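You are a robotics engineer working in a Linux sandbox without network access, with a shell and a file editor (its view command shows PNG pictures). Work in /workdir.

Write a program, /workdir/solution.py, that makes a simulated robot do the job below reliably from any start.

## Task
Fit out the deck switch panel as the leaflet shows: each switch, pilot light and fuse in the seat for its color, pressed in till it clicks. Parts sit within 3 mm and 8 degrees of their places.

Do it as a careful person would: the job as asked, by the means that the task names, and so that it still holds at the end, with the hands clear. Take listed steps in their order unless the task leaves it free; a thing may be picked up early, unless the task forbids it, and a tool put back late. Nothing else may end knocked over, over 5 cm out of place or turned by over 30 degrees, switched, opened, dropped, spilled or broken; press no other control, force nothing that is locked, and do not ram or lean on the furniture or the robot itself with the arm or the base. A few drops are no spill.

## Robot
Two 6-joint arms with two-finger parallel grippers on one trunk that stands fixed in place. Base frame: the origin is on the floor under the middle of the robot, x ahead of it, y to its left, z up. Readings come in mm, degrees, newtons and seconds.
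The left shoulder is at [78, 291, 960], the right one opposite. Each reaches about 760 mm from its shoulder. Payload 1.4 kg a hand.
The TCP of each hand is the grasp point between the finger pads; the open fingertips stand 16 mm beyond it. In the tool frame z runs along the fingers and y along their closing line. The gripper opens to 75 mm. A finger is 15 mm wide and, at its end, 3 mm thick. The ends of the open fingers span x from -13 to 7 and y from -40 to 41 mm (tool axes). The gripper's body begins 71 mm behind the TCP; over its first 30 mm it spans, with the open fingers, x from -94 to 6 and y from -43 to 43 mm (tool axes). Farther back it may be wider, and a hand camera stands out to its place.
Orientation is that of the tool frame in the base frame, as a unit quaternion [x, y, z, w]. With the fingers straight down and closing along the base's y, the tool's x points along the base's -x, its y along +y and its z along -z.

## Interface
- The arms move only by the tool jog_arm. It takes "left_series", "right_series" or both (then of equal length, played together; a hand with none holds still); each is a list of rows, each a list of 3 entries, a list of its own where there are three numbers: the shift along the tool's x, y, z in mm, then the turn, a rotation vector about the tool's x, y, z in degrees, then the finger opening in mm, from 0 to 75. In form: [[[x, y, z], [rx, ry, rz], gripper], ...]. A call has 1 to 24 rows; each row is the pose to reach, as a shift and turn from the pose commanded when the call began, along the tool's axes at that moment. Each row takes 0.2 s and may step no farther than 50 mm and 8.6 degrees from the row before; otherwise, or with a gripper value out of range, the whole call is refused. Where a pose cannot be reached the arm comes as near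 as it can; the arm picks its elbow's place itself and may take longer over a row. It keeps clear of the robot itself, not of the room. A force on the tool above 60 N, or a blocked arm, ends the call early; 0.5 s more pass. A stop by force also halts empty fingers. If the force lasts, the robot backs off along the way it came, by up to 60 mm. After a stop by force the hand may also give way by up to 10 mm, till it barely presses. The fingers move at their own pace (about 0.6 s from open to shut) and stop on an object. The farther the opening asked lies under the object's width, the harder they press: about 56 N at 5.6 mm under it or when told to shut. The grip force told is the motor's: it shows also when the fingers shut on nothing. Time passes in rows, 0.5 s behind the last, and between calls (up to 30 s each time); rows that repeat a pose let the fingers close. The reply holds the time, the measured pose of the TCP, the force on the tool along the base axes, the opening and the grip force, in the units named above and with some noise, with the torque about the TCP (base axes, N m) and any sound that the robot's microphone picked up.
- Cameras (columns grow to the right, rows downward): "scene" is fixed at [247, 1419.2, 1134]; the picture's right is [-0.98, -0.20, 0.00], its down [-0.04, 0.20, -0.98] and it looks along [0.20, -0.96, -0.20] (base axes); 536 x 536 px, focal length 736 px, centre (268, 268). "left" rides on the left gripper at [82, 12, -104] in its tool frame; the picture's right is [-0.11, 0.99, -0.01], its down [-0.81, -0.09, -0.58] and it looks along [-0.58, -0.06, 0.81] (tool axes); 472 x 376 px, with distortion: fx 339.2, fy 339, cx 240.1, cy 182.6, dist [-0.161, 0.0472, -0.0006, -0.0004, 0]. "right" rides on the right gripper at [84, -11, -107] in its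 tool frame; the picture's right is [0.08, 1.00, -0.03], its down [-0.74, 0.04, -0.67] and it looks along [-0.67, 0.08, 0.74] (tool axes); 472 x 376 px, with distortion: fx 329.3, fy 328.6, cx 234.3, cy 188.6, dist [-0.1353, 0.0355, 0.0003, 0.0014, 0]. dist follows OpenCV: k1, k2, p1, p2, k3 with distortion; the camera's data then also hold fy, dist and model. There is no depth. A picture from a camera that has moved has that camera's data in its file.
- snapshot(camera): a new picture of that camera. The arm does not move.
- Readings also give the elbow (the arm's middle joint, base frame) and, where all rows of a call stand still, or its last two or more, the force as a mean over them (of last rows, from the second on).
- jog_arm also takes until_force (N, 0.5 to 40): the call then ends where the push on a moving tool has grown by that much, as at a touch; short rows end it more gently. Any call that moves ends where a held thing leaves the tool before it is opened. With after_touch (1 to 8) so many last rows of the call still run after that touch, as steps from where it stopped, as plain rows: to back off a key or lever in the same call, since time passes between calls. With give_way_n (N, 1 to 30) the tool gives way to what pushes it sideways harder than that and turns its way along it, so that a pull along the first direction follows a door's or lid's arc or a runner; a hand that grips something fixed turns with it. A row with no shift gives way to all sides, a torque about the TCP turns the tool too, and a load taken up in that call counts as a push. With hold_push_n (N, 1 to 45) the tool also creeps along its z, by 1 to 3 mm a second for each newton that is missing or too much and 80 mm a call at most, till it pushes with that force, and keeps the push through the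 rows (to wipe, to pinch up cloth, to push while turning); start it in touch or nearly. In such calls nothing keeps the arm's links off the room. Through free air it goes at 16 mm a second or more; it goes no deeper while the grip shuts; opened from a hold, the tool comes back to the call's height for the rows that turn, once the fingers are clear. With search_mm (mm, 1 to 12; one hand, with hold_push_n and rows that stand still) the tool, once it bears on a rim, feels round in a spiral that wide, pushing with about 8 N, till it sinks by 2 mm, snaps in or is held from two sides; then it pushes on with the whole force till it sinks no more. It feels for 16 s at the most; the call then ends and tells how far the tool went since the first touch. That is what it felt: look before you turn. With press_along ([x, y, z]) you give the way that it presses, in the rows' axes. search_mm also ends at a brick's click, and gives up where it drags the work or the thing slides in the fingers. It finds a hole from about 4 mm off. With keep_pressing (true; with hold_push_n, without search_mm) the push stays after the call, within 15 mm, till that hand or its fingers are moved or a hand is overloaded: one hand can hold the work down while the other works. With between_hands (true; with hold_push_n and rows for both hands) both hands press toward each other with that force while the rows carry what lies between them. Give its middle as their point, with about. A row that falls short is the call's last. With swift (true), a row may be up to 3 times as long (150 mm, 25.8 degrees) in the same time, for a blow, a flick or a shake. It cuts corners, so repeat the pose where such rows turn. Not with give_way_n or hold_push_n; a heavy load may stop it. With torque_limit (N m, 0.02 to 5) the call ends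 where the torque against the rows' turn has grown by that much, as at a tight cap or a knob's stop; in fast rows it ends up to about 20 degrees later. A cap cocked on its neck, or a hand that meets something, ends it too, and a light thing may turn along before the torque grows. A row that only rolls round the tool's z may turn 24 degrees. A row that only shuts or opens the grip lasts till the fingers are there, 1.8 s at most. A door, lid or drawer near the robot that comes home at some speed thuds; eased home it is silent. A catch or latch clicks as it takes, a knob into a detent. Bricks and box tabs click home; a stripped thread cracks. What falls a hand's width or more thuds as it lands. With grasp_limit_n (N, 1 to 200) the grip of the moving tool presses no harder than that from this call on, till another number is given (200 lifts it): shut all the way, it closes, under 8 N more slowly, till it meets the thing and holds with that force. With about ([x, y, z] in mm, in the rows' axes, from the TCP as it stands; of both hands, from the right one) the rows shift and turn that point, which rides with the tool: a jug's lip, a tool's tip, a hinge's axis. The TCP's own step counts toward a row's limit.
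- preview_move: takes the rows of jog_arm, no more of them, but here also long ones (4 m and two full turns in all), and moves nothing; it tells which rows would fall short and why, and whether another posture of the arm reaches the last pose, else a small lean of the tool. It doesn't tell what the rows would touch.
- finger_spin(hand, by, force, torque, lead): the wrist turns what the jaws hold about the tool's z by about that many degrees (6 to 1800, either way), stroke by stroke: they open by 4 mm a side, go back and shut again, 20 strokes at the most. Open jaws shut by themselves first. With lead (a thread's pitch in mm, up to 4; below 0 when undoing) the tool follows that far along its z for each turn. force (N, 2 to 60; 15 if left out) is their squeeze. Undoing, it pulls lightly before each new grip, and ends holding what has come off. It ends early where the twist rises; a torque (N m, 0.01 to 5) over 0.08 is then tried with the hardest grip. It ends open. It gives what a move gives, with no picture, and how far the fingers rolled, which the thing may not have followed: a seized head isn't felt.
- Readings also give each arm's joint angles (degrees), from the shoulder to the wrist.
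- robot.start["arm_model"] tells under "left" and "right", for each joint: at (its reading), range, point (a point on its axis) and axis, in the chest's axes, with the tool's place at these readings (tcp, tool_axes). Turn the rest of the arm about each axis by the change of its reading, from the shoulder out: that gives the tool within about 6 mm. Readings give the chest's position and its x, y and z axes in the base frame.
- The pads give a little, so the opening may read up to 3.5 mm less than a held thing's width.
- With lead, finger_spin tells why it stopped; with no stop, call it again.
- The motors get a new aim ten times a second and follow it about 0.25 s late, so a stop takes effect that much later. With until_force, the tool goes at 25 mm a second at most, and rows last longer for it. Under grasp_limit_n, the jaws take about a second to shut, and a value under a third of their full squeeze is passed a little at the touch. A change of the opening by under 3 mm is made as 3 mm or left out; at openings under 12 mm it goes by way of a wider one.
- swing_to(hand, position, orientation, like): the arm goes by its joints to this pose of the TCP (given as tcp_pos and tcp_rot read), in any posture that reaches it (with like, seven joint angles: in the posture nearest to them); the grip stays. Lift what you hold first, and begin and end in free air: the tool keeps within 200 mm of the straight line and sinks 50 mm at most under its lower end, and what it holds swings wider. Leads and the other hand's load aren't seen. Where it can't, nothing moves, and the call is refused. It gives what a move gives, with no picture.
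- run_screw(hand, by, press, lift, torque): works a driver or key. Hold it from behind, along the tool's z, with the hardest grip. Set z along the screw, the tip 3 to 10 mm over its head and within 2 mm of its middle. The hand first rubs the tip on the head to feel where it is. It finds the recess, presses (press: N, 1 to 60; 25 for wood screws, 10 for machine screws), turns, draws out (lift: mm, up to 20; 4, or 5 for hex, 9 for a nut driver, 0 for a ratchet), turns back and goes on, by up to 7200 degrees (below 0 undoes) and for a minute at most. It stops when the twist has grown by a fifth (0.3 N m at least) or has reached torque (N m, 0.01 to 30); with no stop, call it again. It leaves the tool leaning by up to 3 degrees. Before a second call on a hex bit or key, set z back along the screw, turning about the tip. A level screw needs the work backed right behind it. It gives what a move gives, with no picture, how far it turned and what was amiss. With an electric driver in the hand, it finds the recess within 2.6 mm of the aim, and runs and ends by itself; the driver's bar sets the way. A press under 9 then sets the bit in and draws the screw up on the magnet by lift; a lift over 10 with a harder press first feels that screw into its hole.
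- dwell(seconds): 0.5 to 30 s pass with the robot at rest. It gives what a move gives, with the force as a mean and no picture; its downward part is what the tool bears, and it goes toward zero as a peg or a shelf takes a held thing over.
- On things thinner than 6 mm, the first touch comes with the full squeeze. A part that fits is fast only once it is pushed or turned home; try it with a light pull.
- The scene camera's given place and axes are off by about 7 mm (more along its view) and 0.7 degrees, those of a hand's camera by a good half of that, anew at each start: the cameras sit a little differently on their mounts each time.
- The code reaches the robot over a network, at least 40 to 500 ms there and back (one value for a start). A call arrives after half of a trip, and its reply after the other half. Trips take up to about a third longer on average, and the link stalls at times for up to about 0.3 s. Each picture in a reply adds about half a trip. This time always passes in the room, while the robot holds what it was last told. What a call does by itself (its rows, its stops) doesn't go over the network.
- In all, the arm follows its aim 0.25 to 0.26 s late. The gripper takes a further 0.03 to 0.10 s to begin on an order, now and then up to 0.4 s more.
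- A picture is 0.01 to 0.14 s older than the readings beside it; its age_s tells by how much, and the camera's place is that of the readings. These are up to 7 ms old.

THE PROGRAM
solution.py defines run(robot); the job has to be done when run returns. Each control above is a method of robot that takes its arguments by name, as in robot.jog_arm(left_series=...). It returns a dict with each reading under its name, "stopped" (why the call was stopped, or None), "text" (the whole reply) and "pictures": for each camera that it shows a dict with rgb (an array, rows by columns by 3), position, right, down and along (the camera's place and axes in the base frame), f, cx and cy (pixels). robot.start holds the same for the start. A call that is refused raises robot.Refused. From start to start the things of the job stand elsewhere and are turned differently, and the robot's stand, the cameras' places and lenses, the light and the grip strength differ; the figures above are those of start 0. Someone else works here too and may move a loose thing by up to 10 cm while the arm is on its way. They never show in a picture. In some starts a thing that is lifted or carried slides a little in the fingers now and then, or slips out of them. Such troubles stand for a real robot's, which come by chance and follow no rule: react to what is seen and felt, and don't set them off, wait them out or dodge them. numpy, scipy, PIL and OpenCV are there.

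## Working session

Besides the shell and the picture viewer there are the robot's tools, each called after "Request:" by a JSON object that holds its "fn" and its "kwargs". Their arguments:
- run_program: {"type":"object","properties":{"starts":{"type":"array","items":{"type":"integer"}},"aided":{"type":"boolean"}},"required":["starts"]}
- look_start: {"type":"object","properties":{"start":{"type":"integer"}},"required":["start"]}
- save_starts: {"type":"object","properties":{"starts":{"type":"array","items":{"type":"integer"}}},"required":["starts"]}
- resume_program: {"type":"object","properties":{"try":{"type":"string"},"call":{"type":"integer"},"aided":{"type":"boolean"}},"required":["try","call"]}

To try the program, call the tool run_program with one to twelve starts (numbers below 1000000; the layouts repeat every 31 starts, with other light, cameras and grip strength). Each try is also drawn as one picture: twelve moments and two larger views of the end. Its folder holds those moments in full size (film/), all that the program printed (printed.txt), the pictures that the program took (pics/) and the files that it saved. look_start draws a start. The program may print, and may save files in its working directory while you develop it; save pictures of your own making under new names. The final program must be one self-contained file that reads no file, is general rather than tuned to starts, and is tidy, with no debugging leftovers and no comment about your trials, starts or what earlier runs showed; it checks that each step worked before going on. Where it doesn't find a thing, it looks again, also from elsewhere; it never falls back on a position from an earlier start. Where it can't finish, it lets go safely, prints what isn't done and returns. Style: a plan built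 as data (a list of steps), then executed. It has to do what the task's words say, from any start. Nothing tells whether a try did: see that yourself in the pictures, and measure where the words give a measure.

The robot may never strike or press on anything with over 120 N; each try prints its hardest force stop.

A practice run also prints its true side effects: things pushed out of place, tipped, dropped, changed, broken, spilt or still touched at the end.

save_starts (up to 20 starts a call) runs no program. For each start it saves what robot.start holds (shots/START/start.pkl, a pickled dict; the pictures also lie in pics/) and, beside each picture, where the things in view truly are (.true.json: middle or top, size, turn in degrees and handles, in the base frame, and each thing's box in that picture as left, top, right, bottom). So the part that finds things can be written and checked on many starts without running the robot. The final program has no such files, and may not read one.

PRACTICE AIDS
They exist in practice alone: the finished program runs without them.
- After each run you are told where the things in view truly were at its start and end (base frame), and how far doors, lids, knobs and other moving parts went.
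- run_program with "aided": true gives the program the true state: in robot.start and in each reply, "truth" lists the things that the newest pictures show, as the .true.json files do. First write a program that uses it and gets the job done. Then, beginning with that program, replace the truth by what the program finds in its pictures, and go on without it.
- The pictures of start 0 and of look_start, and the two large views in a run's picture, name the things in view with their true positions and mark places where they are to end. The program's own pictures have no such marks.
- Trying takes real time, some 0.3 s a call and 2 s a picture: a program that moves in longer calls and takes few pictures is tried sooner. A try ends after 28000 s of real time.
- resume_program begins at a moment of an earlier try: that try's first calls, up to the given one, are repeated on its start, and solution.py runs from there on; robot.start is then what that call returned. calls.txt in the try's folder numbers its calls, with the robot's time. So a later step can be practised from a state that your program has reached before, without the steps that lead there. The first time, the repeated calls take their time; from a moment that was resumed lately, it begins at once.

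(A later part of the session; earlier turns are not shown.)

View /workdir/v/a.png

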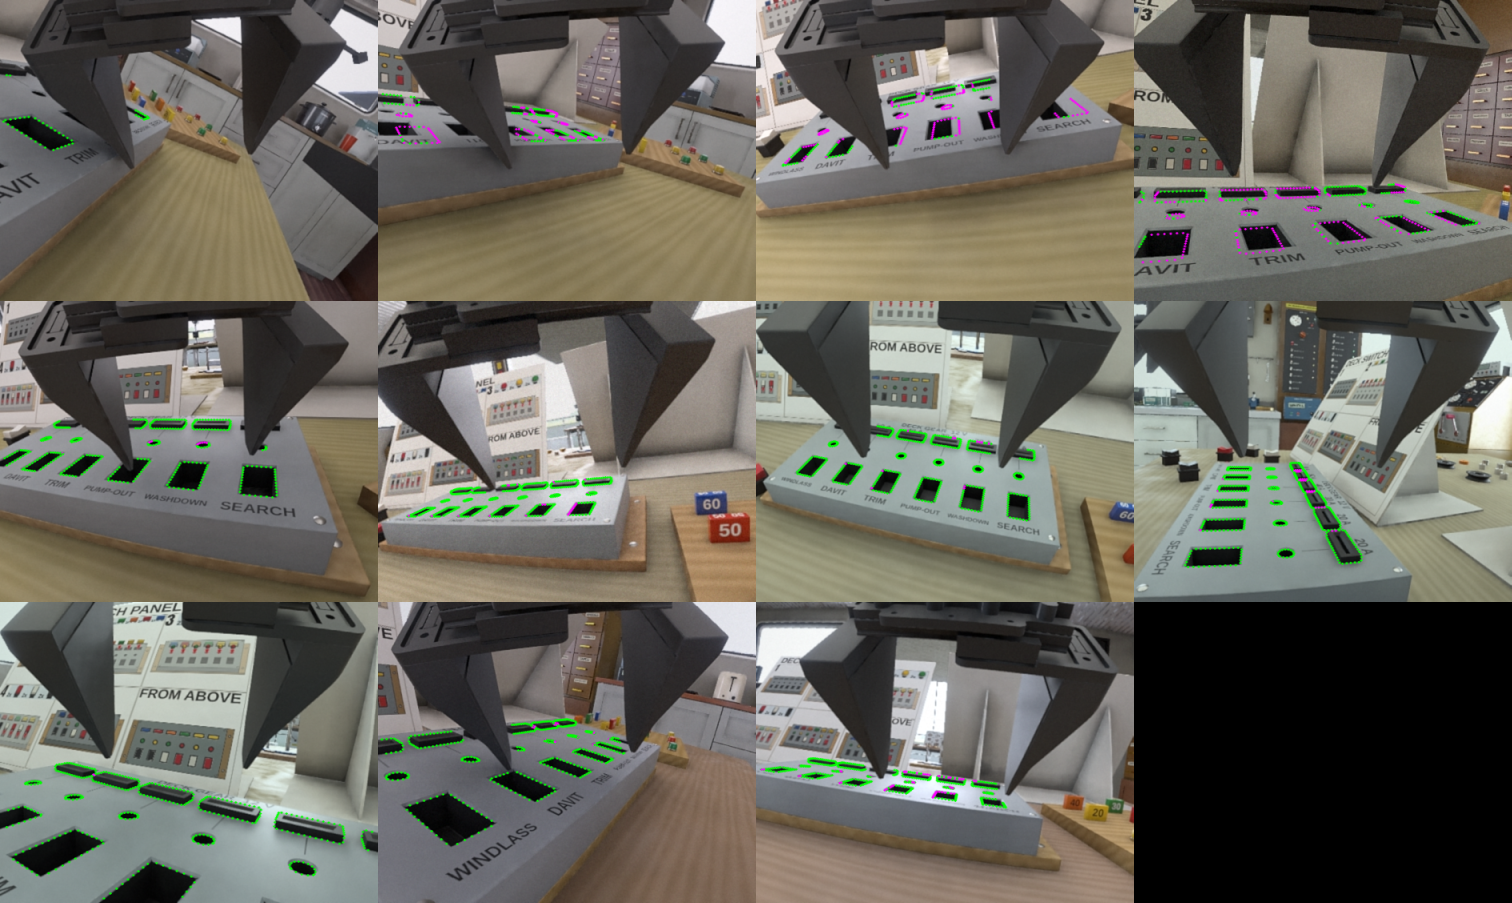

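```bash
cd /workdir && ls && wc -l src/* exp/* *.py && cat src/a_base.py src/b_vision.py
```

```text
__pycache__
build.py
cal.pkl
camu.py
dev.py
exp
kin.py
layouts.pkl
mont.py
old
parts.pkl
pics
pics.py
plot.py
runs
sg.pkl
shots
solution.py
src
start0
t10.py
t11.py
t12.py
t13.py
t14.py
t15.py
t16.py
t17.py
t18.py
t19.py
t4.py
t5.py
t6.py
t7.py
t8.py
t9.py
v
   148 src/a_base.py
   233 src/b_vision.py
    56 src/c_shapes.py
   155 src/d_calib.py
   119 src/e_arm.py
   116 src/f_parts.py
    28 exp/1.py
    63 exp/2.py
    97 exp/3.py
    86 exp/4.py
    35 exp/cal.py
    13 exp/common.py
    27 exp/ins.py
    11 build.py
    23 camu.py
    40 dev.py
    45 kin.py
    17 mont.py
    13 pics.py
    14 plot.py
   890 solution.py
    19 t10.py
     7 t11.py
    21 t12.py
    24 t13.py
    27 t14.py
    37 t15.py
    38 t16.py
    14 t17.py
     6 t18.py
    14 t19.py
    22 t4.py
     9 t5.py
    17 t6.py
    13 t7.py
    16 t8.py
     6 t9.py
  2519 total
import itertools
from dataclasses import dataclass
from functools import cached_property

import cv2
import numpy as np
from scipy.optimize import least_squares, linear_sum_assignment
from scipy.spatial import ConvexHull
from scipy.spatial.transform import Rotation

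# ---------------------------------------------------------------------------
# Rigid motions, as 4 x 4 matrices in mm
# ---------------------------------------------------------------------------

DEG = np.pi / 180
UP = np.array([0.0, 0.0, 1.0])


def shift(x=0.0, y=0.0, z=0.0):
    pose = np.eye(4)
    pose[:3, 3] = x, y, z
    return pose


def turn(axis, angle):
    """A turn about the x (0), y (1) or z (2) axis."""
    i, j = (axis + 1) % 3, (axis + 2) % 3
    pose = np.eye(4)
    pose[i, i] = pose[j, j] = np.cos(angle)
    pose[j, i] = np.sin(angle)
    pose[i, j] = -pose[j, i]
    return pose


def motion(vector):
    """The pose for six numbers: a shift and a rotation vector."""
    pose = shift(*vector[:3])
    pose[:3, :3] = cv2.Rodrigues(np.array(vector[3:6], float))[0]
    return pose


def motion_vector(pose):
    return np.r_[pose[:3, 3], Rotation.from_matrix(pose[:3, :3]).as_rotvec()]


def gap(start, end, point=(0.0, 0.0, 0.0)):
    """The shift of a point that rides with a pose, and the turn, from `start` to `end`, in the room's axes."""
    return np.r_[moved(end, point) - moved(start, point), motion_vector(end @ inverse(start))[3:]]


def sized(scale):
    return np.diag([scale, scale, scale, 1.0])


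def inverse(pose):
    return np.linalg.inv(pose)


def moved(pose, points):
    return np.asarray(points, float) @ pose[:3, :3].T + pose[:3, 3]


def upright(x, y, z, yaw):
    return shift(x, y, z) @ turn(2, yaw)


def yaw_of(pose):
    """The heading of a pose, taken from its y axis."""
    return np.arctan2(-pose[0, 1], pose[1, 1])


def unit(vectors):
    return vectors / np.maximum(np.linalg.norm(vectors, axis=-1, keepdims=True), 1e-9)


# ---------------------------------------------------------------------------
# The arms' kinematics
# ---------------------------------------------------------------------------

SIDE = {"left": 1, "right": -1}
JOINT_RANGE = DEG * np.array([[-148, 173], [-88, 118], [2, 175], [-88, 88], [2, 178], [-118, 118]])
UPPER_ARM, FOREARM, WRIST = 264.0, (-60.0, 0.0, 245.0), 74.0
HAND = (44.0, 0.0, 166.4)
LINK_WEIGHTS = ((1, 12.2, (0, 0, 132)), (2, 8.4, (-54, 0, 121)), (3, 4.5, (0, 0, 60)), (4, 9.5, (0, 0, 66)))
USUAL_POSTURE = DEG * np.array([0, 40, 90, 45, 90, 0])


def arm_foot(hand):
    return np.array([60.0, 300.0 * SIDE[hand], 960.0])


def joint_frames(hand, q):
    """The frames of the six joints and of the TCP."""
    sense = -SIDE[hand]
    links = [shift(*arm_foot(hand)) @ turn(2, sense * q[0]),
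             shift(20) @ turn(1, q[1]),
             shift(z=UPPER_ARM) @ turn(1, q[2]),
             shift(*FOREARM) @ turn(1, q[3]),
             shift(z=WRIST) @ turn(0, sense * (q[4] - np.pi / 2)),
             turn(2, sense * q[5]),
             shift(*HAND)]
    return list(itertools.accumulate(links, np.matmul))


def tool_pose(hand, q):
    return joint_frames(hand, q)[-1]


def jacobian(hand, q):
    """The TCP's shift (mm) and turn in the base frame for a radian of each joint."""
    frames = joint_frames(hand, q)
    sense = -SIDE[hand]
    axes = np.array([sign * frame[:3, axis] for frame, axis, sign
                     in zip(frames, (2, 1, 1, 1, 0, 2), (sense, 1, 1, 1, sense, sense))])
    levers = frames[-1][:3, 3] - np.array([frame[:3, 3] for frame in frames[:6]])
    return np.vstack([np.cross(axes, levers).T, axes.T])


def joint_angles(hand, pose):
    """The elbow-up joint angles for a pose, and how many mm the arm could still stretch."""
    sense = -SIDE[hand]
    wrist = moved(pose, -np.array(HAND)) - arm_foot(hand)
    heading = np.arctan2(wrist[1], wrist[0])
    axes = turn(2, -heading) @ pose
    pitch = np.arctan2(axes[0, 2], axes[2, 2]) % (2 * np.pi)
    out = np.hypot(wrist[0], wrist[1]) - 20 - WRIST * np.sin(pitch)
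    high = wrist[2] - WRIST * np.cos(pitch)
    span, forearm = np.hypot(out, high), np.linalg.norm(FOREARM)
    bend = np.arccos(np.clip((span**2 - UPPER_ARM**2 - forearm**2) / (2 * UPPER_ARM * forearm), -1, 1))
    shoulder = np.arctan2(out, high) - np.arctan2(forearm * np.sin(bend), UPPER_ARM + forearm * np.cos(bend))
    elbow = bend + np.arctan2(-FOREARM[0], FOREARM[2])
    q = np.array([sense * heading, shoulder, elbow, pitch - shoulder - elbow,
                  np.pi / 2 - sense * np.arcsin(np.clip(axes[1, 2], -1, 1)),
                  sense * np.arctan2(axes[1, 0], axes[1, 1])])
    return q, UPPER_ARM + forearm - span


def in_reach(hand, pose, spare=3.0, margin=4 * DEG):
    q, slack = joint_angles(hand, pose)
    return bool(slack >= spare and (q > JOINT_RANGE[:, 0] + margin).all()
                and (q < JOINT_RANGE[:, 1] - margin).all())


def pointing(yaw, lean):
    """Fingers down, leaning by `lean` toward the heading `yaw` and closing level, across it."""
    return turn(2, yaw) @ turn(1, np.pi - lean)


# ---------------------------------------------------------------------------
# Pictures, and fitting the edges of a known shape to them
# ---------------------------------------------------------------------------

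# hue, how far it may stray, and the least saturation
PAINTS = {"red": (1, 20, 0.5), "orange": (25, 15, 0.6), "yellow": (47, 17, 0.6),
          "green": (132, 50, 0.25), "blue": (220, 35, 0.28)}


def hue_gap(first, second):
    return np.abs((first - second + 180) % 360 - 180)


def hue_of(rgb):
    return cv2.cvtColor(np.float32([[rgb]]), cv2.COLOR_RGB2HSV)[0, 0, 0]


class View:
    """One picture with its lens. Points are given in the camera's own frame."""

    def __init__(self, picture, cast=1.0):
        self.rgb = np.float32(picture["rgb"] / cast)
        self.light = 255 * (self.rgb / 255) ** 2.2
        self.gray = self.light.mean(axis=2)
        self.soft = cv2.GaussianBlur(np.log(self.rgb.mean(axis=2) + 20), (0, 0), 1.0)
        self.lens = np.r_[picture["f"], picture.get("fy", picture["f"]), picture["cx"], picture["cy"],
                          picture.get("dist", np.zeros(5))]
        self.pose = shift(*picture["position"])
        axes = np.array([picture["right"], picture["down"], picture["along"]]).T
        self.pose[:3, :3] = Rotation.from_matrix(axes).as_matrix()
        self.hand_solids = []
        self.masks = {}

    def project(self, points, lens=None):
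        lens = self.lens if lens is None else lens
        depth = np.maximum(points[..., 2], 1e-3)
        x, y = np.clip(points[..., 0] / depth, -9, 9), np.clip(points[..., 1] / depth, -9, 9)
        r2 = np.minimum(x * x + y * y, 2.0)
        k1, k2, p1, p2, k3 = lens[4:]
        bulge = 1 + r2 * (k1 + r2 * (k2 + r2 * k3))
        u = x * bulge + 2 * p1 * x * y + p2 * (r2 + 2 * x * x)
        v = y * bulge + 2 * p2 * x * y + p1 * (r2 + 2 * y * y)
        return np.stack([u, v], -1) * lens[:2] + lens[2:4]

    def rays(self, pixels):
        bent = (np.array(pixels, float).reshape(-1, 1, 2) - self.lens[2:4]) / self.lens[:2]
        flat = cv2.undistortPoints(bent, np.eye(3), self.lens[4:])
        return np.c_[flat.reshape(-1, 2), np.ones(len(flat))]

    def shows(self, points, solids=(), border=4):
        """Which points are in the picture, and hidden neither by the hand nor by `solids`."""
        pixels = self.project(points)
        size = np.array(self.gray.shape[::-1])
        seen = (points[..., 2] > 10) & ((pixels > border) & (pixels < size - 1 - border)).all(axis=-1)
        for solid, pose, margin in [*self.hand_solids, *solids]:
            seen[seen] = ~solid.hides(pose, points[seen], margin)
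        return seen

    def cover(self, solid, pose, corner, size):
        """The pixels that a body covers, in a window of the picture."""
        points = moved(pose, solid.corners)
        image = np.zeros(size[::-1], np.uint8)
        hull = cv2.convexHull(np.int32(16 * (self.project(points) - corner)))
        return cv2.fillConvexPoly(image, hull, 1, shift=4)

    @cached_property
    def clear(self):
        """The pixels that the hand leaves free."""
        rows, columns = self.gray.shape
        grid = np.stack(np.meshgrid(np.arange(1.5, columns, 4), np.arange(1.5, rows, 4)), axis=-1)
        free = self.shows(400 * self.rays(grid), border=0).reshape(grid.shape[:2])
        return np.float32(cv2.resize(np.float32(free), (columns, rows)) > 0.5)

    @cached_property
    def hsv(self):
        return cv2.split(cv2.cvtColor(cv2.GaussianBlur(self.rgb, (0, 0), 0.8), cv2.COLOR_RGB2HSV))

    def mask(self, colour):
        if colour not in self.masks:
            hue, saturation, value = self.hsv
            if colour == "black":
                mask = (value < 0.62 * np.percentile(value[self.clear > 0], 70)) & (saturation * value < 30)
            else:
                middle, stray, least = PAINTS[colour]
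                mask = (hue_gap(hue, middle) < stray) & (saturation > least) & (saturation * value > 22)
            brush = cv2.getStructuringElement(cv2.MORPH_ELLIPSE, (5, 5) if colour == "black" else (15, 15))
            self.masks[colour] = self.clear * cv2.morphologyEx(np.uint8(mask), cv2.MORPH_CLOSE, brush)
        return self.masks[colour]


def sample(image, pixels):
    pixels = np.asarray(pixels, np.float32)
    return cv2.remap(image, pixels[..., 0], pixels[..., 1], cv2.INTER_CUBIC,
                     borderMode=cv2.BORDER_REPLICATE)


def edge_points(start, end, outward, spacing, trim=0.0):
    """Points along a straight edge: rows of place, direction and outward direction."""
    start, end = np.asarray(start, float), np.asarray(end, float)
    length = np.linalg.norm(end - start)
    count = max(1, int(round((length - 2 * trim) / spacing)))
    along = (trim + (np.arange(count) + 0.5) / count * (length - 2 * trim)) / length
    return np.c_[start + along[:, None] * (end - start),
                 np.tile(np.r_[(end - start) / length, outward], (count, 1))]


class Solid:
    """A convex body, given by its corners."""

    def __init__(self, corners):
        self.corners = np.array(corners, float)
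        self.hull = ConvexHull(self.corners)
        self.planes = np.unique(self.hull.equations.round(6), axis=0)
        self.middle = self.corners.mean(axis=0)
        self.edges = []
        for face, neighbours in enumerate(self.hull.neighbors):
            for corner, other in enumerate(neighbours):
                first, second = self.hull.equations[[face, other]]
                if other > face and first[:3] @ second[:3] < 0.999:
                    ends = self.corners[np.delete(self.hull.simplices[face], corner)]
                    self.edges.append((ends, first, second))

    def hides(self, pose, points, margin=0.0):
        """Which points lie behind this body, seen from the origin of their frame."""
        back = inverse(pose)
        near = self.planes @ back[:, 3] - margin
        far = moved(back, points) @ self.planes[:, :3].T + self.planes[:, 3] - margin
        cut = near / np.where(np.abs(near - far) < 1e-9, 1e-9, near - far)
        enter = np.where(far < near, cut, 0.0).max(axis=1)
        leave = np.where(far >= near, cut, 1.0).min(axis=1)
        return enter < np.minimum(leave, 1.0)

    def outline(self, eye, spacing=1.5, creases=False):
        """Points on the silhouette as seen from `eye`, and on the sharp edges within it."""
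        eye = np.r_[eye, 1.0]
        rows = [np.zeros((0, 9))]
        for ends, first, second in self.edges:
            facing = int(first @ eye > 0) + int(second @ eye > 0)
            if facing == 1 or (creases and facing == 2 and first[:3] @ second[:3] < 0.5):
                rows.append(edge_points(*ends, unit(ends.mean(axis=0) - self.middle), spacing))
        return np.vstack(rows)


def block(length, width, low, high):
    return Solid(list(itertools.product((-length / 2, length / 2), (-width / 2, width / 2), (low, high))))


def lathed(*rings):
    """A round body through rings of (diameter, height)."""
    angles = np.arange(28) * 2 * np.pi / 28
    return Solid([(d / 2 * np.cos(a), d / 2 * np.sin(a), z) for d, z in rings for a in angles])


def find_edges(image, pixels, normals, reach):
    """The offset along each normal to the best edge, and its strength.

    In a one-channel image the edge must get brighter along the normal."""
    steps = np.arange(-reach - 1.5, reach + 1.6, 0.5)
    sideways = normals[:, None, ::-1] * [1, -1]
    line = pixels[:, None] + steps[:, None] * normals[:, None]
    profile = sum(sample(image, line + side * sideways) for side in (-1, 0, 1)) / 3
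    slope = (profile[:, 4:] + profile[:, 3:-1] - profile[:, 1:-3] - profile[:, :-4]) / 3
    if slope.ndim == 3:
        slope = np.linalg.norm(slope / np.sqrt(profile.mean(axis=1, keepdims=True).clip(0) + 2), axis=2)
    before, here, after = slope[:, :-2], slope[:, 1:-1], slope[:, 2:]
    offsets = steps[3:-3]
    peaks = np.where((here >= before) & (here > after), np.maximum(here, 0), 0)
    best = np.argmax(peaks * (1 - 0.5 * (offsets / reach) ** 2), axis=1)
    pick = np.arange(len(best)), best
    curve = np.minimum(before[pick] - 2 * here[pick] + after[pick], -1e-6)
    return offsets[best] + 0.25 * np.clip((before[pick] - after[pick]) / curve, -1, 1), peaks[pick]


@dataclass
class Fit:
    values: np.ndarray
    pose: np.ndarray
    seen: int = 0
    points: np.ndarray = None
    pixels: np.ndarray = None
    normals: np.ndarray = None
    doubt: np.ndarray = None

    @property
    def matched(self):
        return 0 if self.points is None else len(self.points)

    @property
    def share(self):
        return self.matched / max(self.seen, 1)


def fit_edges(view, place, spread, stages, solids=(), start=None):
    """Fit a shape's pose in the camera frame, `place(values)`, to the picture.

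    `spread` tells how far each value is expected to be from zero. A stage is
    (outline, image, reach in pixels, least strength of an edge)."""
    spread = np.asarray(spread, float)
    values = np.zeros(len(spread)) if start is None else np.array(start, float)
    prior = np.diag(spread**-2.0)
    fit = Fit(values, place(values))
    for outline, image, reach, least in stages:
        pose = place(values)
        rows = outline(inverse(pose)[:3, 3])
        rows = rows[view.shows(moved(pose, rows[:, :3]), solids)]
        if len(rows) < 8:
            return Fit(values, pose)
        points = rows[:, :3]
        pixels = view.project(moved(pose, points))
        normals = unit(view.project(moved(pose, points + 0.1 * rows[:, 3:6])) - pixels)[:, ::-1] * [1, -1]
        outward = view.project(moved(pose, points + 0.1 * rows[:, 6:9])) - pixels
        normals *= np.where((normals * outward).sum(axis=1) < 0, -1, 1)[:, None]
        offsets, strength = find_edges(image, pixels, normals, reach)
        found = pixels + offsets[:, None] * normals

        def misses(trial):
            return ((found - view.project(moved(place(trial), points))) * normals).sum(axis=1)

        miss = misses(values)
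        slopes = np.stack([(miss - misses(values + step)) / step.sum()
                           for step in np.diag(spread * 1e-3)], axis=1)
        for width in (reach, reach / 2, reach / 3, reach / 4):
            weights = np.clip(strength / least - 1, 0, 1) / (1 + (miss / width) ** 2) ** 2
            information = slopes.T @ (slopes * weights[:, None])
            values = values + np.linalg.solve(information + prior, slopes.T @ (weights * miss) - prior @ values)
            miss = misses(values)
        good = (strength > least) & (np.abs(miss) < 1.0)
        fit = Fit(values, place(values), len(rows), points[good], found[good], normals[good],
                  inverse(information + prior))
        fit.debug = rows, found, good, miss  # DEV
    return fit
```

```bash
cd /workdir && cat src/c_shapes.py src/d_calib.py
```

```text
# ---------------------------------------------------------------------------
# Shapes. Panel and parts are given at scale 1; their common scale is measured.
# ---------------------------------------------------------------------------

FINGER_TIP = Solid([(5, 0, 16), (5, 1.3, 16), (-6, 0, 16), (-6, 1.3, 16),
                    (5.5, 0, -8), (5.5, 7, -8), (-25, 0, -8), (-25, 7, -8)])
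FINGER_ROOT = Solid([(5.5, 0, -8), (5.5, 7, -8), (-25, 0, -8), (-25, 7, -8),
                     (6, 0, -58), (6, 26, -58), (-88, 0, -58), (-88, 26, -58), (-80, 0, -44)])
PALM = Solid(list(itertools.product((-96, 8), (-64, 64), (-56, -95))))
MIRROR = np.diag([1.0, -1.0, 1.0, 1.0])

PITCH = 47.0
COLUMNS = PITCH * (2.5 - np.arange(6))
ROW = {"fuse": 39.87, "light": 0.0, "switch": -46.13}
PANEL_FRONT, PANEL_BACK, PANEL_HALF, PANEL_HEIGHT = -85.0, 73.0, 154.0, 41.0
SWITCH_HOLE, LIGHT_HOLE, CHAMFER = (33.2, 21.3), 10.8, 0.9
HOLDER = block(14.2, 36.1, 0.0, 4.9)


def hand_solids(tool, opening, margin):
    """The gripper's bodies, for a tool pose in a camera's frame."""
    fingers = [tool @ shift(y=opening / 2), tool @ MIRROR @ shift(y=opening / 2)]
    return ([(FINGER_TIP, finger, margin) for finger in fingers]
            + [(FINGER_ROOT, finger, margin + 0.5) for finger in fingers] + [(PALM, tool, margin)])


def rim(rows, eye):
    """Where the dark of a chamfered hole ends: at the chamfer's foot, or at its lip if that hides it."""
    foot, lip = rows[:, :3] - CHAMFER * UP, rows[:, :3] + CHAMFER * rows[:, 6:9]
    hidden = ((eye - lip) * (UP - rows[:, 6:9])).sum(axis=1) < 0
    return np.c_[np.where(hidden[:, None], lip, foot), rows[:, 3:]]


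def seat_outline(kind, eye):
    """The edge of an empty seat's dark patch."""
    if kind == "fuse":
        return HOLDER.outline(eye, 3.0)
    if kind == "light":
        angles = np.arange(16) * np.pi / 8
        out = np.c_[np.cos(angles), np.sin(angles), 0 * angles]
        return rim(np.c_[out * LIGHT_HOLE / 2, np.cross(UP, out), out], eye)
    half = np.r_[SWITCH_HOLE, 0] / 2
    sides = [(np.array(out), np.cross(UP, out)) for out in ((1, 0, 0), (-1, 0, 0), (0, 1, 0), (0, -1, 0))]
    return rim(np.vstack([edge_points((out - along) * half, (out + along) * half, out, 3.0, 1.0)
                          for out, along in sides]), eye)


def panel_outline(eye, filled=()):
    rows = [np.zeros((0, 9))]
    for kind, column in itertools.product(ROW, range(6)):
        if (kind, column) not in filled:
            middle = np.array([ROW[kind], COLUMNS[column], 0.0])
            rows.append(seat_outline(kind, eye - middle) + np.r_[middle, np.zeros(6)])
    return np.vstack(rows)


# ---------------------------------------------------------------------------
# Finding the panel, and learning from it where the hands truly are
# ---------------------------------------------------------------------------

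def level_plan(view, image, xs, ys, height):
    """The image laid out on a level plane, and where that plane is in sight."""
    grid = np.stack(np.broadcast_arrays(xs[:, None], ys[None, :], height), axis=-1)
    points = moved(inverse(view.pose), grid)
    return sample(image, view.project(points)), view.shows(points)


def panel_pattern(yaw, scale, cell):
    """The empty panel from above: positive on its face, negative on its seats."""
    x, y = np.meshgrid(np.arange(-100, 101, cell), np.arange(-172, 173, cell), indexing="ij")
    x, y = (x * np.cos(yaw) + y * np.sin(yaw)) / scale, (y * np.cos(yaw) - x * np.sin(yaw)) / scale
    across = np.abs(y[..., None] - COLUMNS).min(axis=-1)
    dark = (((np.abs(x - ROW["switch"]) < SWITCH_HOLE[0] / 2) & (across < SWITCH_HOLE[1] / 2))
            | (np.hypot(x, across) < LIGHT_HOLE / 2) | ((np.abs(x - ROW["fuse"] - 2) < 9) & (across < 18)))
    face = (x > PANEL_FRONT) & (x < PANEL_BACK) & (np.abs(y) < PANEL_HALF) & ~dark
    return (face / face.sum() - dark / dark.sum()).astype(np.float32)


def fit_panel(view, panel, reaches, spread=(25, 25, 20, 0.08, 0.08, 0.08), filled=(), solids=()):
    """Fit the panel's empty seats, starting from `panel`, its scaled pose in the room."""
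    start = inverse(view.pose) @ panel

    def outline(eye):
        return panel_outline(eye, filled)

    stages = [(outline, view.soft, reach, 0.03) if reach > 3 else (outline, view.gray, reach, 1.5)
              for reach in reaches]
    return fit_edges(view, lambda values: start @ motion(values), spread, stages, solids)


def search_panel(view, height):
    """The best fit of the panel anywhere in the picture, and how many of its columns it rests on."""
    cell = 4.0
    xs, ys = np.arange(300, 820, cell), np.arange(-400, 560, cell)
    plan, seen = level_plan(view, view.soft, xs, ys, height)
    plan = np.where(seen, plan - cv2.morphologyEx(plan * seen, cv2.MORPH_CLOSE, np.ones((9, 9))), 0)
    guesses = []
    for yaw, scale in itertools.product(DEG * np.arange(-28, 29, 4), (0.85, 0.92, 1.0, 1.08, 1.17)):
        match = cv2.filter2D(plan.astype(np.float32), -1, panel_pattern(yaw, scale, cell),
                             borderType=cv2.BORDER_CONSTANT)
        i, j = np.unravel_index(match.argmax(), match.shape)
        guesses.append((match[i, j], upright(xs[i], ys[j], height, yaw) @ sized(scale)))
    guesses.sort(key=lambda guess: -guess[0])

    def merit(fit):
        return fit.matched - 0.5 * fit.seen

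    best = max((fit_panel(view, pose, (14, 10, 6, 4, 2)) for _, pose in guesses[:4]), key=merit)
    best = max((fit_panel(view, view.pose @ best.pose @ shift(y=PITCH * step), (4, 2, 2))
                for step in range(-3, 4)), key=merit)
    if best.matched < 80 or best.share < 0.7:
        return None, 0
    columns = np.abs(best.points[:, 1:2] - COLUMNS).argmin(axis=1)
    return best, int((np.bincount(columns, minlength=6) >= 12).sum())


def panel_tint(view, fit):
    """The colour of the panel's face between the pilot light seats, at a mean of 1."""
    points = moved(fit.pose, list(itertools.product(range(-20, 21, 4), COLUMNS[1:] + PITCH / 2, [0])))
    colour = np.median(sample(view.rgb, view.project(points[view.shows(points)])[None])[0], axis=0)
    return colour / colour.mean()


def joint_loads(hand, q, play=0.0):
    """Where the first joint stands in its play (-1 to 1), and the arm's weight on the others in N m."""
    frames = joint_frames(hand, q)
    axes = jacobian(hand, q)[3:].T
    loads = np.zeros(6)
    for link, weight, centre in LINK_WEIGHTS:
        for joint in range(1, link + 1):
            lever = moved(frames[link], centre) - frames[joint][:3, 3]
            loads[joint] += weight * (axes[joint, 1] * lever[0] - axes[joint, 0] * lever[1]) / 1000
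    return np.r_[play, loads[1:]]


class HandModel:
    """What the readings leave out: joint offsets, play, sag, and the errors of the camera's data."""

    USUAL = np.r_[np.zeros(6), DEG * np.array([0.15, 0.07, 0.07, 0.15, 0.3]), np.zeros(14)]
    SPREAD = np.r_[DEG * np.array([0.5, 0.7, 0.7, 2.5, 2, 2.5, 0.06, 0.03, 0.03, 0.15, 0.3]),
                   [3.5] * 3, [0.4 * DEG] * 3, 3, 3, 2, 2, 0.004, [3.0] * 3]

    def __init__(self, hand, values=USUAL):
        self.hand, self.values = hand, values
        self.offsets, self.give = values[:6], np.r_[values[6:11], 0]
        self.mount = motion(values[11:17])
        self.lens = np.r_[values[17:22], np.zeros(4)]
        drift = tool_pose(hand, USUAL_POSTURE + self.offsets) - tool_pose(hand, USUAL_POSTURE)
        self.foot = shift(*(values[22:] - drift[:3, 3]))

    def correction(self, q, loads):
        """The motion that takes the hand from where it is read to where it is."""
        true = self.foot @ tool_pose(self.hand, q + self.offsets + self.give * loads)
        return true @ inverse(tool_pose(self.hand, q))

    def readings_at(self, pose):
        """What the joints read when the tool truly has this pose."""
        q = joint_angles(self.hand, inverse(self.foot) @ pose)[0]
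        return q - self.offsets - self.give * joint_loads(self.hand, q - self.offsets)


class Sighting:
    """What one picture of the panel tells about the camera's pose and lens."""

    def __init__(self, hand, view, fit):
        self.hand, self.q, self.read_pose = hand, view.q, view.read_pose
        self.loads = view.loads
        self.lens = (view.lens - view.read_lens)[:5]
        scale = np.linalg.norm(fit.pose[:3, 0])
        self.pose = sized(1 / scale) @ fit.pose

        def misses(change):
            points = moved(self.pose @ motion(change), fit.points)
            pixels = view.project(points, view.lens + np.r_[change[6:], np.zeros(4)])
            return ((fit.pixels - pixels) * fit.normals).sum(axis=1) / 0.5

        miss = misses(np.zeros(11))
        basis, slopes = np.linalg.qr(np.stack([(miss - misses(step)) * 1e5 for step in np.eye(11) * 1e-5], axis=1))
        play = slopes[:, :6] * ([0.4] * 3 + [0.1 * DEG] * 3)
        whiten = inverse(np.linalg.cholesky(np.eye(11) + play @ play.T))
        self.slopes, self.wanted = whiten @ slopes, whiten @ basis.T @ miss

    def misfit(self, model, panel):
        camera = model.correction(self.q, self.loads) @ self.read_pose @ model.mount
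        expected = sized(1 / panel[4]) @ inverse(camera) @ upright(*panel[:4]) @ sized(panel[4])
        change = np.r_[motion_vector(inverse(self.pose) @ expected), model.lens[:5] - self.lens]
        return self.slopes @ change - self.wanted


def calibrate(sightings, models, panel, rounds=2):
    """The hand models and the panel (x, y, z, yaw, scale) that best explain the sightings."""
    size = len(HandModel.SPREAD)
    places = {hand: np.r_[0:5, 5 + size * n:5 + size * (n + 1)] for n, hand in enumerate(models)}
    values = np.concatenate([panel] + [model.values for model in models.values()])
    spread = np.r_[200, 200, 30, 1, 0.08, np.tile(HandModel.SPREAD, len(models))]
    centre = np.r_[panel[:4], 1.0, np.tile(HandModel.USUAL, len(models))]
    for round_number in range(rounds):
        information, pull = np.eye(len(values)), (centre - values) / spread
        for hand, place in places.items():
            trials = values[place] + np.vstack([np.zeros(len(place)), np.diag(spread[place] * 1e-4)])
            trials = [(HandModel(hand, trial[5:]), trial[:5]) for trial in trials]
            for sighting in (s for s in sightings if s.hand == hand):
                misfits = np.array([sighting.misfit(*trial) for trial in trials])
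                slopes = (misfits[1:] - misfits[0]) * 1e4
                weight = 1 / (1 + (misfits[0] ** 2).sum() / 100) if round_number > 1 else 1.0
                information[np.ix_(place, place)] += weight * slopes @ slopes.T
                pull[place] -= weight * slopes @ misfits[0]
        values = values + spread * np.linalg.solve(information, pull)
    return {hand: HandModel(hand, values[place][5:]) for hand, place in places.items()}, values[:5]
```

```bash
cd /workdir && cat src/e_arm.py src/f_parts.py
```

```text
# ---------------------------------------------------------------------------
# Moving an arm whose joints are soft and have friction
# ---------------------------------------------------------------------------

STIFFNESS = np.array([80e3, 80e3, 80e3, 10e3, 10e3, 10e3])
FRICTION_LAG = DEG * np.array([0.42, 0.9, 0.65, 0.6, 0.5, 0.43])
LAG_SCATTER = DEG * np.array([0.07, 0.17, 0.2, 0.22, 0.15, 0.15])
DROOP = DEG * np.array([0.0, 0.15, 0.05, 0.05, 0.0, 0.0])
JOINT_SETS = [np.array(chosen) for chosen in itertools.product((True, False), repeat=6)][:-1]


class Setback(Exception):
    """A step did not work out."""


class Arm:
    def __init__(self, robot, hand):
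        self.robot, self.hand = robot, hand
        self.model = HandModel(hand)
        self.grip, self.cast, self.play, self.q = 75.0, 1.0, 0.0, None
        self.note(robot.start)
        self.aim = self.read_tool

    def note(self, reply):
        self.reply = reply
        told = shift(*reply[self.hand + "_tcp_pos"])
        told[:3, :3] = Rotation.from_quat(reply[self.hand + "_tcp_rot"]).as_matrix()
        q = DEG * np.delete(reply[self.hand + "_joint angles"], 2)
        trust = np.r_[[1 / 0.1] * 3, [1 / (0.06 * DEG)] * 3]
        slopes = np.vstack([trust[:, None] * jacobian(self.hand, q), np.eye(6) / (0.035 * DEG)])
        miss = np.r_[trust * gap(tool_pose(self.hand, q), told), np.zeros(6)]
        q = q + np.linalg.lstsq(slopes, miss, rcond=None)[0]
        if self.q is not None:
            self.play = np.clip(self.play - (q[0] - self.q[0]) / max(self.model.give[0], 0.02 * DEG), -1, 1)
        self.q, self.loads = q, joint_loads(self.hand, q, self.play)
        self.read_tool = tool_pose(self.hand, self.q)
        self.opening = reply[self.hand + "_gripper_width"]
        self.force = np.array(reply[self.hand + "_contact_force"])

    @property
    def tool(self):
        return self.model.correction(self.q, self.loads) @ self.read_tool

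    def jog(self, path, **options):
        for first in range(0, len(path), 24):
            poses = [tool_pose(self.hand, q) for q in path[first:first + 24]]
            steps = [motion_vector(inverse(self.aim) @ pose) for pose in poses]
            rows = [[step[:3].tolist(), (step[3:] / DEG).tolist(), float(self.grip)] for step in steps]
            self.note(self.robot.jog_arm(**{self.hand + "_series": rows}, **options))
            self.aim = poses[-1]

    def swing(self, q):
        self.aim = tool_pose(self.hand, q)
        self.note(self.robot.swing_to(hand=self.hand, position=self.aim[:3, 3].tolist(),
                                      orientation=Rotation.from_matrix(self.aim[:3, :3]).as_quat().tolist()))

    def travel(self, pose, pace=30.0):
        start, end = joint_angles(self.hand, self.aim)[0], self.model.readings_at(pose)
        end = end + self.lead(end - self.q)
        probes = [tool_pose(self.hand, q) for q in np.linspace(start, end, 9)]
        steps = np.array([motion_vector(inverse(a) @ b) for a, b in zip(probes, probes[1:])])
        length = 8 * max(np.linalg.norm(steps[:, :3], axis=1).max(), np.linalg.norm(steps[:, 3:], axis=1).max() * 250)
        count = int(length / pace * np.pi / 2) + 2
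        shares = (1 - np.cos(np.pi * np.arange(1, count + 1) / count)) / 2
        self.jog([start + share * (end - start) for share in shares] + [end])

    def lead(self, change):
        """How far the command must run ahead of joints that are to move by `change`."""
        return FRICTION_LAG * np.clip(change / LAG_SCATTER, -1, 1) - DROOP

    def glide(self, pose, pace=4.0):
        """Go to a pose along a straight line."""
        start = self.tool
        step = motion_vector(inverse(start) @ pose)
        count = int(max(np.linalg.norm(step[:3]), 100 * np.linalg.norm(step[3:])) / pace) + 1
        path = [self.model.readings_at(start @ motion(step * share)) for share in np.linspace(0, 1, count + 1)]
        lead = self.lead(path[-1] - path[0])
        self.jog([q + lead for q in path])

    def home_in(self, pose, point, slack, along=UP, tries=14):
        """Nudge the fewest joints till `point` of the tool is where `pose` puts it.

        `slack` is what may remain: mm across `along`, mm along it, and degrees."""
        weights = np.eye(6) / (slack[2] * DEG)
        weights[:3, :3] = np.eye(3) / slack[0] + np.outer(along, along) * (1 / slack[1] - 1 / slack[0])
        urge = np.zeros(6)
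        for _ in range(tries):
            tool = self.tool
            miss = weights @ np.r_[moved(pose, point) - moved(tool, point), motion_vector(pose @ inverse(tool))[3:]]
            self.tries = _  # DEV
            if miss @ miss < 1:
                return True
            slopes = jacobian(self.hand, self.q)
            slopes[:3] += np.cross(slopes[3:].T, tool[:3, :3] @ point).T
            slopes = weights @ slopes

            def outcome(chosen):
                change = np.zeros(6)
                change[chosen] = np.linalg.lstsq(slopes[:, chosen], miss, rcond=None)[0]
                return ((miss - slopes @ change) ** 2).sum() + 0.2 * ((slopes * LAG_SCATTER)[:, chosen] ** 2).sum(), change

            change = min(map(outcome, JOINT_SETS), key=lambda result: result[0])[1]
            before = self.q
            goal = before + change + np.sign(change) * (0.9 * FRICTION_LAG + urge * LAG_SCATTER) - DROOP
            self.jog([goal - np.sign(change) * np.minimum(np.abs(change), 2 * LAG_SCATTER), goal])
            urge = np.where((self.q - before) * change < 0.3 * change**2, urge + 0.7, 0)
        return False

    def look(self, margin=2.0):
        """A picture from the hand's camera, with its pose and lens set right by the hand's model."""
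        view = View(self.robot.snapshot(camera=self.hand)["pictures"][self.hand], self.cast)
        view.q, view.loads, view.read_pose, view.read_lens = self.q, self.loads, view.pose, view.lens
        view.tool = self.tool
        view.pose = self.model.correction(self.q, self.loads) @ view.read_pose @ self.model.mount
        view.lens = view.read_lens + self.model.lens
        view.hand_solids = hand_solids(inverse(view.pose) @ view.tool, self.opening, margin)
        return view


# ---------------------------------------------------------------------------
# The parts, and finding them in pictures
# ---------------------------------------------------------------------------

@dataclass(eq=False)
class Kind:
    """A kind of part. Its z points out of the seat; its origin is where it bears on the seat."""
    name: str
    bodies: list
    foot: float
    top: float
    yaws: range

    def layers(self, colour, eye):
        """Its bodies with their colours, the farthest from `eye` first."""
        order = sorted(self.bodies, key=lambda body: -abs(eye[2] - np.clip(
            eye[2], body[0].corners[:, 2].min(), body[0].corners[:, 2].max())))
        return [(solid, colour if finish == "paint" else finish) for solid, finish in order]


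def rocker_half(sign):
    return Solid([(sign * x, y, z) for y in (-9.6, 9.6) for x, z in ((0, 2.3), (0, 10.0), (15.6, 2.3), (15.2, 14.0))])


KINDS = {kind.name: kind for kind in (
    Kind("fuse", [(block(9.08, 28.94, 0, 21.5), "paint"), (block(9.08, 28.94, 21.5, 21.55), "plain")], -12.5, 21.6, range(0, 180, 12)),
    Kind("light", [(lathed((14.4, 2.5), (14.0, 11.5), (11.5, 14)), "paint"), (lathed((16.8, 0), (16.8, 2.5)), "plain")],
         -13.9, 14.0, range(1)),
    Kind("switch", [(block(32.4, 20.5, -18.7, 0), "black"), (block(36.76, 24.84, 0, 2.3), "black"),
                    (rocker_half(1), "paint"), (rocker_half(-1), "paint")], -18.7, 14.0, range(0, 180, 12)))}


def part_outline(kind, colour, eye):
    """The edges of a part that show against something of another colour."""
    layers = kind.layers(colour, eye)
    from_eye = shift(*-eye)
    edges = [np.zeros((0, 9))]
    for solid, finish in layers:
        if finish == "plain":
            continue
        rows = solid.outline(eye)
        for other, other_finish in layers:
            if other is not solid:
                rays = rows[:, :3] - eye
                lost = (other.hides(from_eye, 3 * rays, 0.2) if other_finish == finish
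                        else other.hides(from_eye, rays, -0.1))
                rows = rows[~lost]
        edges.append(rows)
    return np.vstack(edges)


def match_patches(view, kind, colour, pose, reach):
    """How well a part's patches of colour cover the picture's (0 to 1), and at which shift in pixels."""
    middle = moved(pose, [0, 0, (kind.foot + kind.top) / 2])
    half = int(27 * np.linalg.norm(pose[:3, 0]) * view.lens[0] / max(middle[2], 40)) + 4
    centre = np.round(view.project(middle))
    patches, whole = {}, 0
    for solid, finish in kind.layers(colour, inverse(pose)[:3, 3]):
        cover = view.cover(solid, pose, centre - half, (2 * half + 1,) * 2)
        patches = {name: patch * (1 - cover) for name, patch in patches.items()}
        patches[finish] = patches.get(finish, 0) + cover
        whole = whole | cover
    around = cv2.dilate(whole, np.ones((half // 6 * 2 + 1,) * 2)) - patches.pop("plain", 0)
    patches.pop("white", None)

    def overlap(image, patch):
        corner = centre - half - reach
        window = cv2.warpAffine(image, np.c_[np.eye(2), -corner], (2 * (half + reach) + 1,) * 2)
        return cv2.matchTemplate(window, np.float32(patch), cv2.TM_CCORR)

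    common = either = area = 1e-6
    for finish, patch in patches.items():
        both = overlap(view.mask(finish), patch)
        common, area = common + both, area + patch.sum()
        either = either + overlap(view.clear, patch) + overlap(view.mask(finish), around) - both
    scores = common / np.maximum(either, 0.7 * area + 1)
    row, column = np.unravel_index(scores.argmax(), scores.shape)
    return scores[row, column], np.array([column, row]) - reach


def slid(view, pose, point, pixels, normal):
    """A pose in the camera's frame, slid across `normal` so that its `point` moves by `pixels`."""
    start = moved(pose, point)
    ray = view.rays(view.project(start) + pixels)[0]
    return shift(*(ray * (start @ normal) / (ray @ normal) - start)) @ pose


def spot(view, kind, colour, height, scale, xs, ys):
    """Upright parts of a kind and colour on a level: a list of (score, pose)."""
    lift = 0.5 * kind.top if kind.name != "switch" else 0.3 * kind.foot
    plan, seen = level_plan(view, view.mask("black" if kind.name == "switch" else colour), xs, ys, height + lift * scale)
    plan, cell = np.float32(plan * seen), xs[1] - xs[0]
    blobs = cv2.GaussianBlur(plan, (0, 0), 8 / cell) - cv2.GaussianBlur(plan, (0, 0), 24 / cell)
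    peaks = np.argwhere((blobs > 0.15) & (blobs == cv2.dilate(blobs, np.ones((7, 7)))))
    back = inverse(view.pose)
    found = []
    for i, j in peaks:
        poses = [back @ upright(xs[i], ys[j], height, yaw * DEG) @ sized(scale) for yaw in kind.yaws]
        reach = int(12 * view.lens[0] / poses[0][2, 3]) + 1
        matches = [match_patches(view, kind, colour, pose, reach) for pose in poses]
        best = int(np.argmax([score for score, _ in matches]))
        pose = slid(view, poses[best], [0, 0, lift], matches[best][1], back[:3, 2])
        found.append((match_patches(view, kind, colour, pose, 1)[0], view.pose @ pose @ sized(1 / scale)))
    return found


def fit_part(view, kind, colour, pose, scale, doubt, reaches=(4, 2.5, 2)):
    """Fit a part's edges, from a pose in the camera's frame whose covariance in its own axes is `doubt`."""
    root = np.linalg.cholesky(doubt)
    stages = [(lambda eye: part_outline(kind, colour, eye), view.light, reach, 0.5) for reach in reaches]
    fit = fit_edges(view, lambda values: pose @ motion(root @ values) @ sized(scale), np.ones(6), stages)
    if fit.doubt is not None:
        fit.doubt = root @ fit.doubt @ root.T
    return fit
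```

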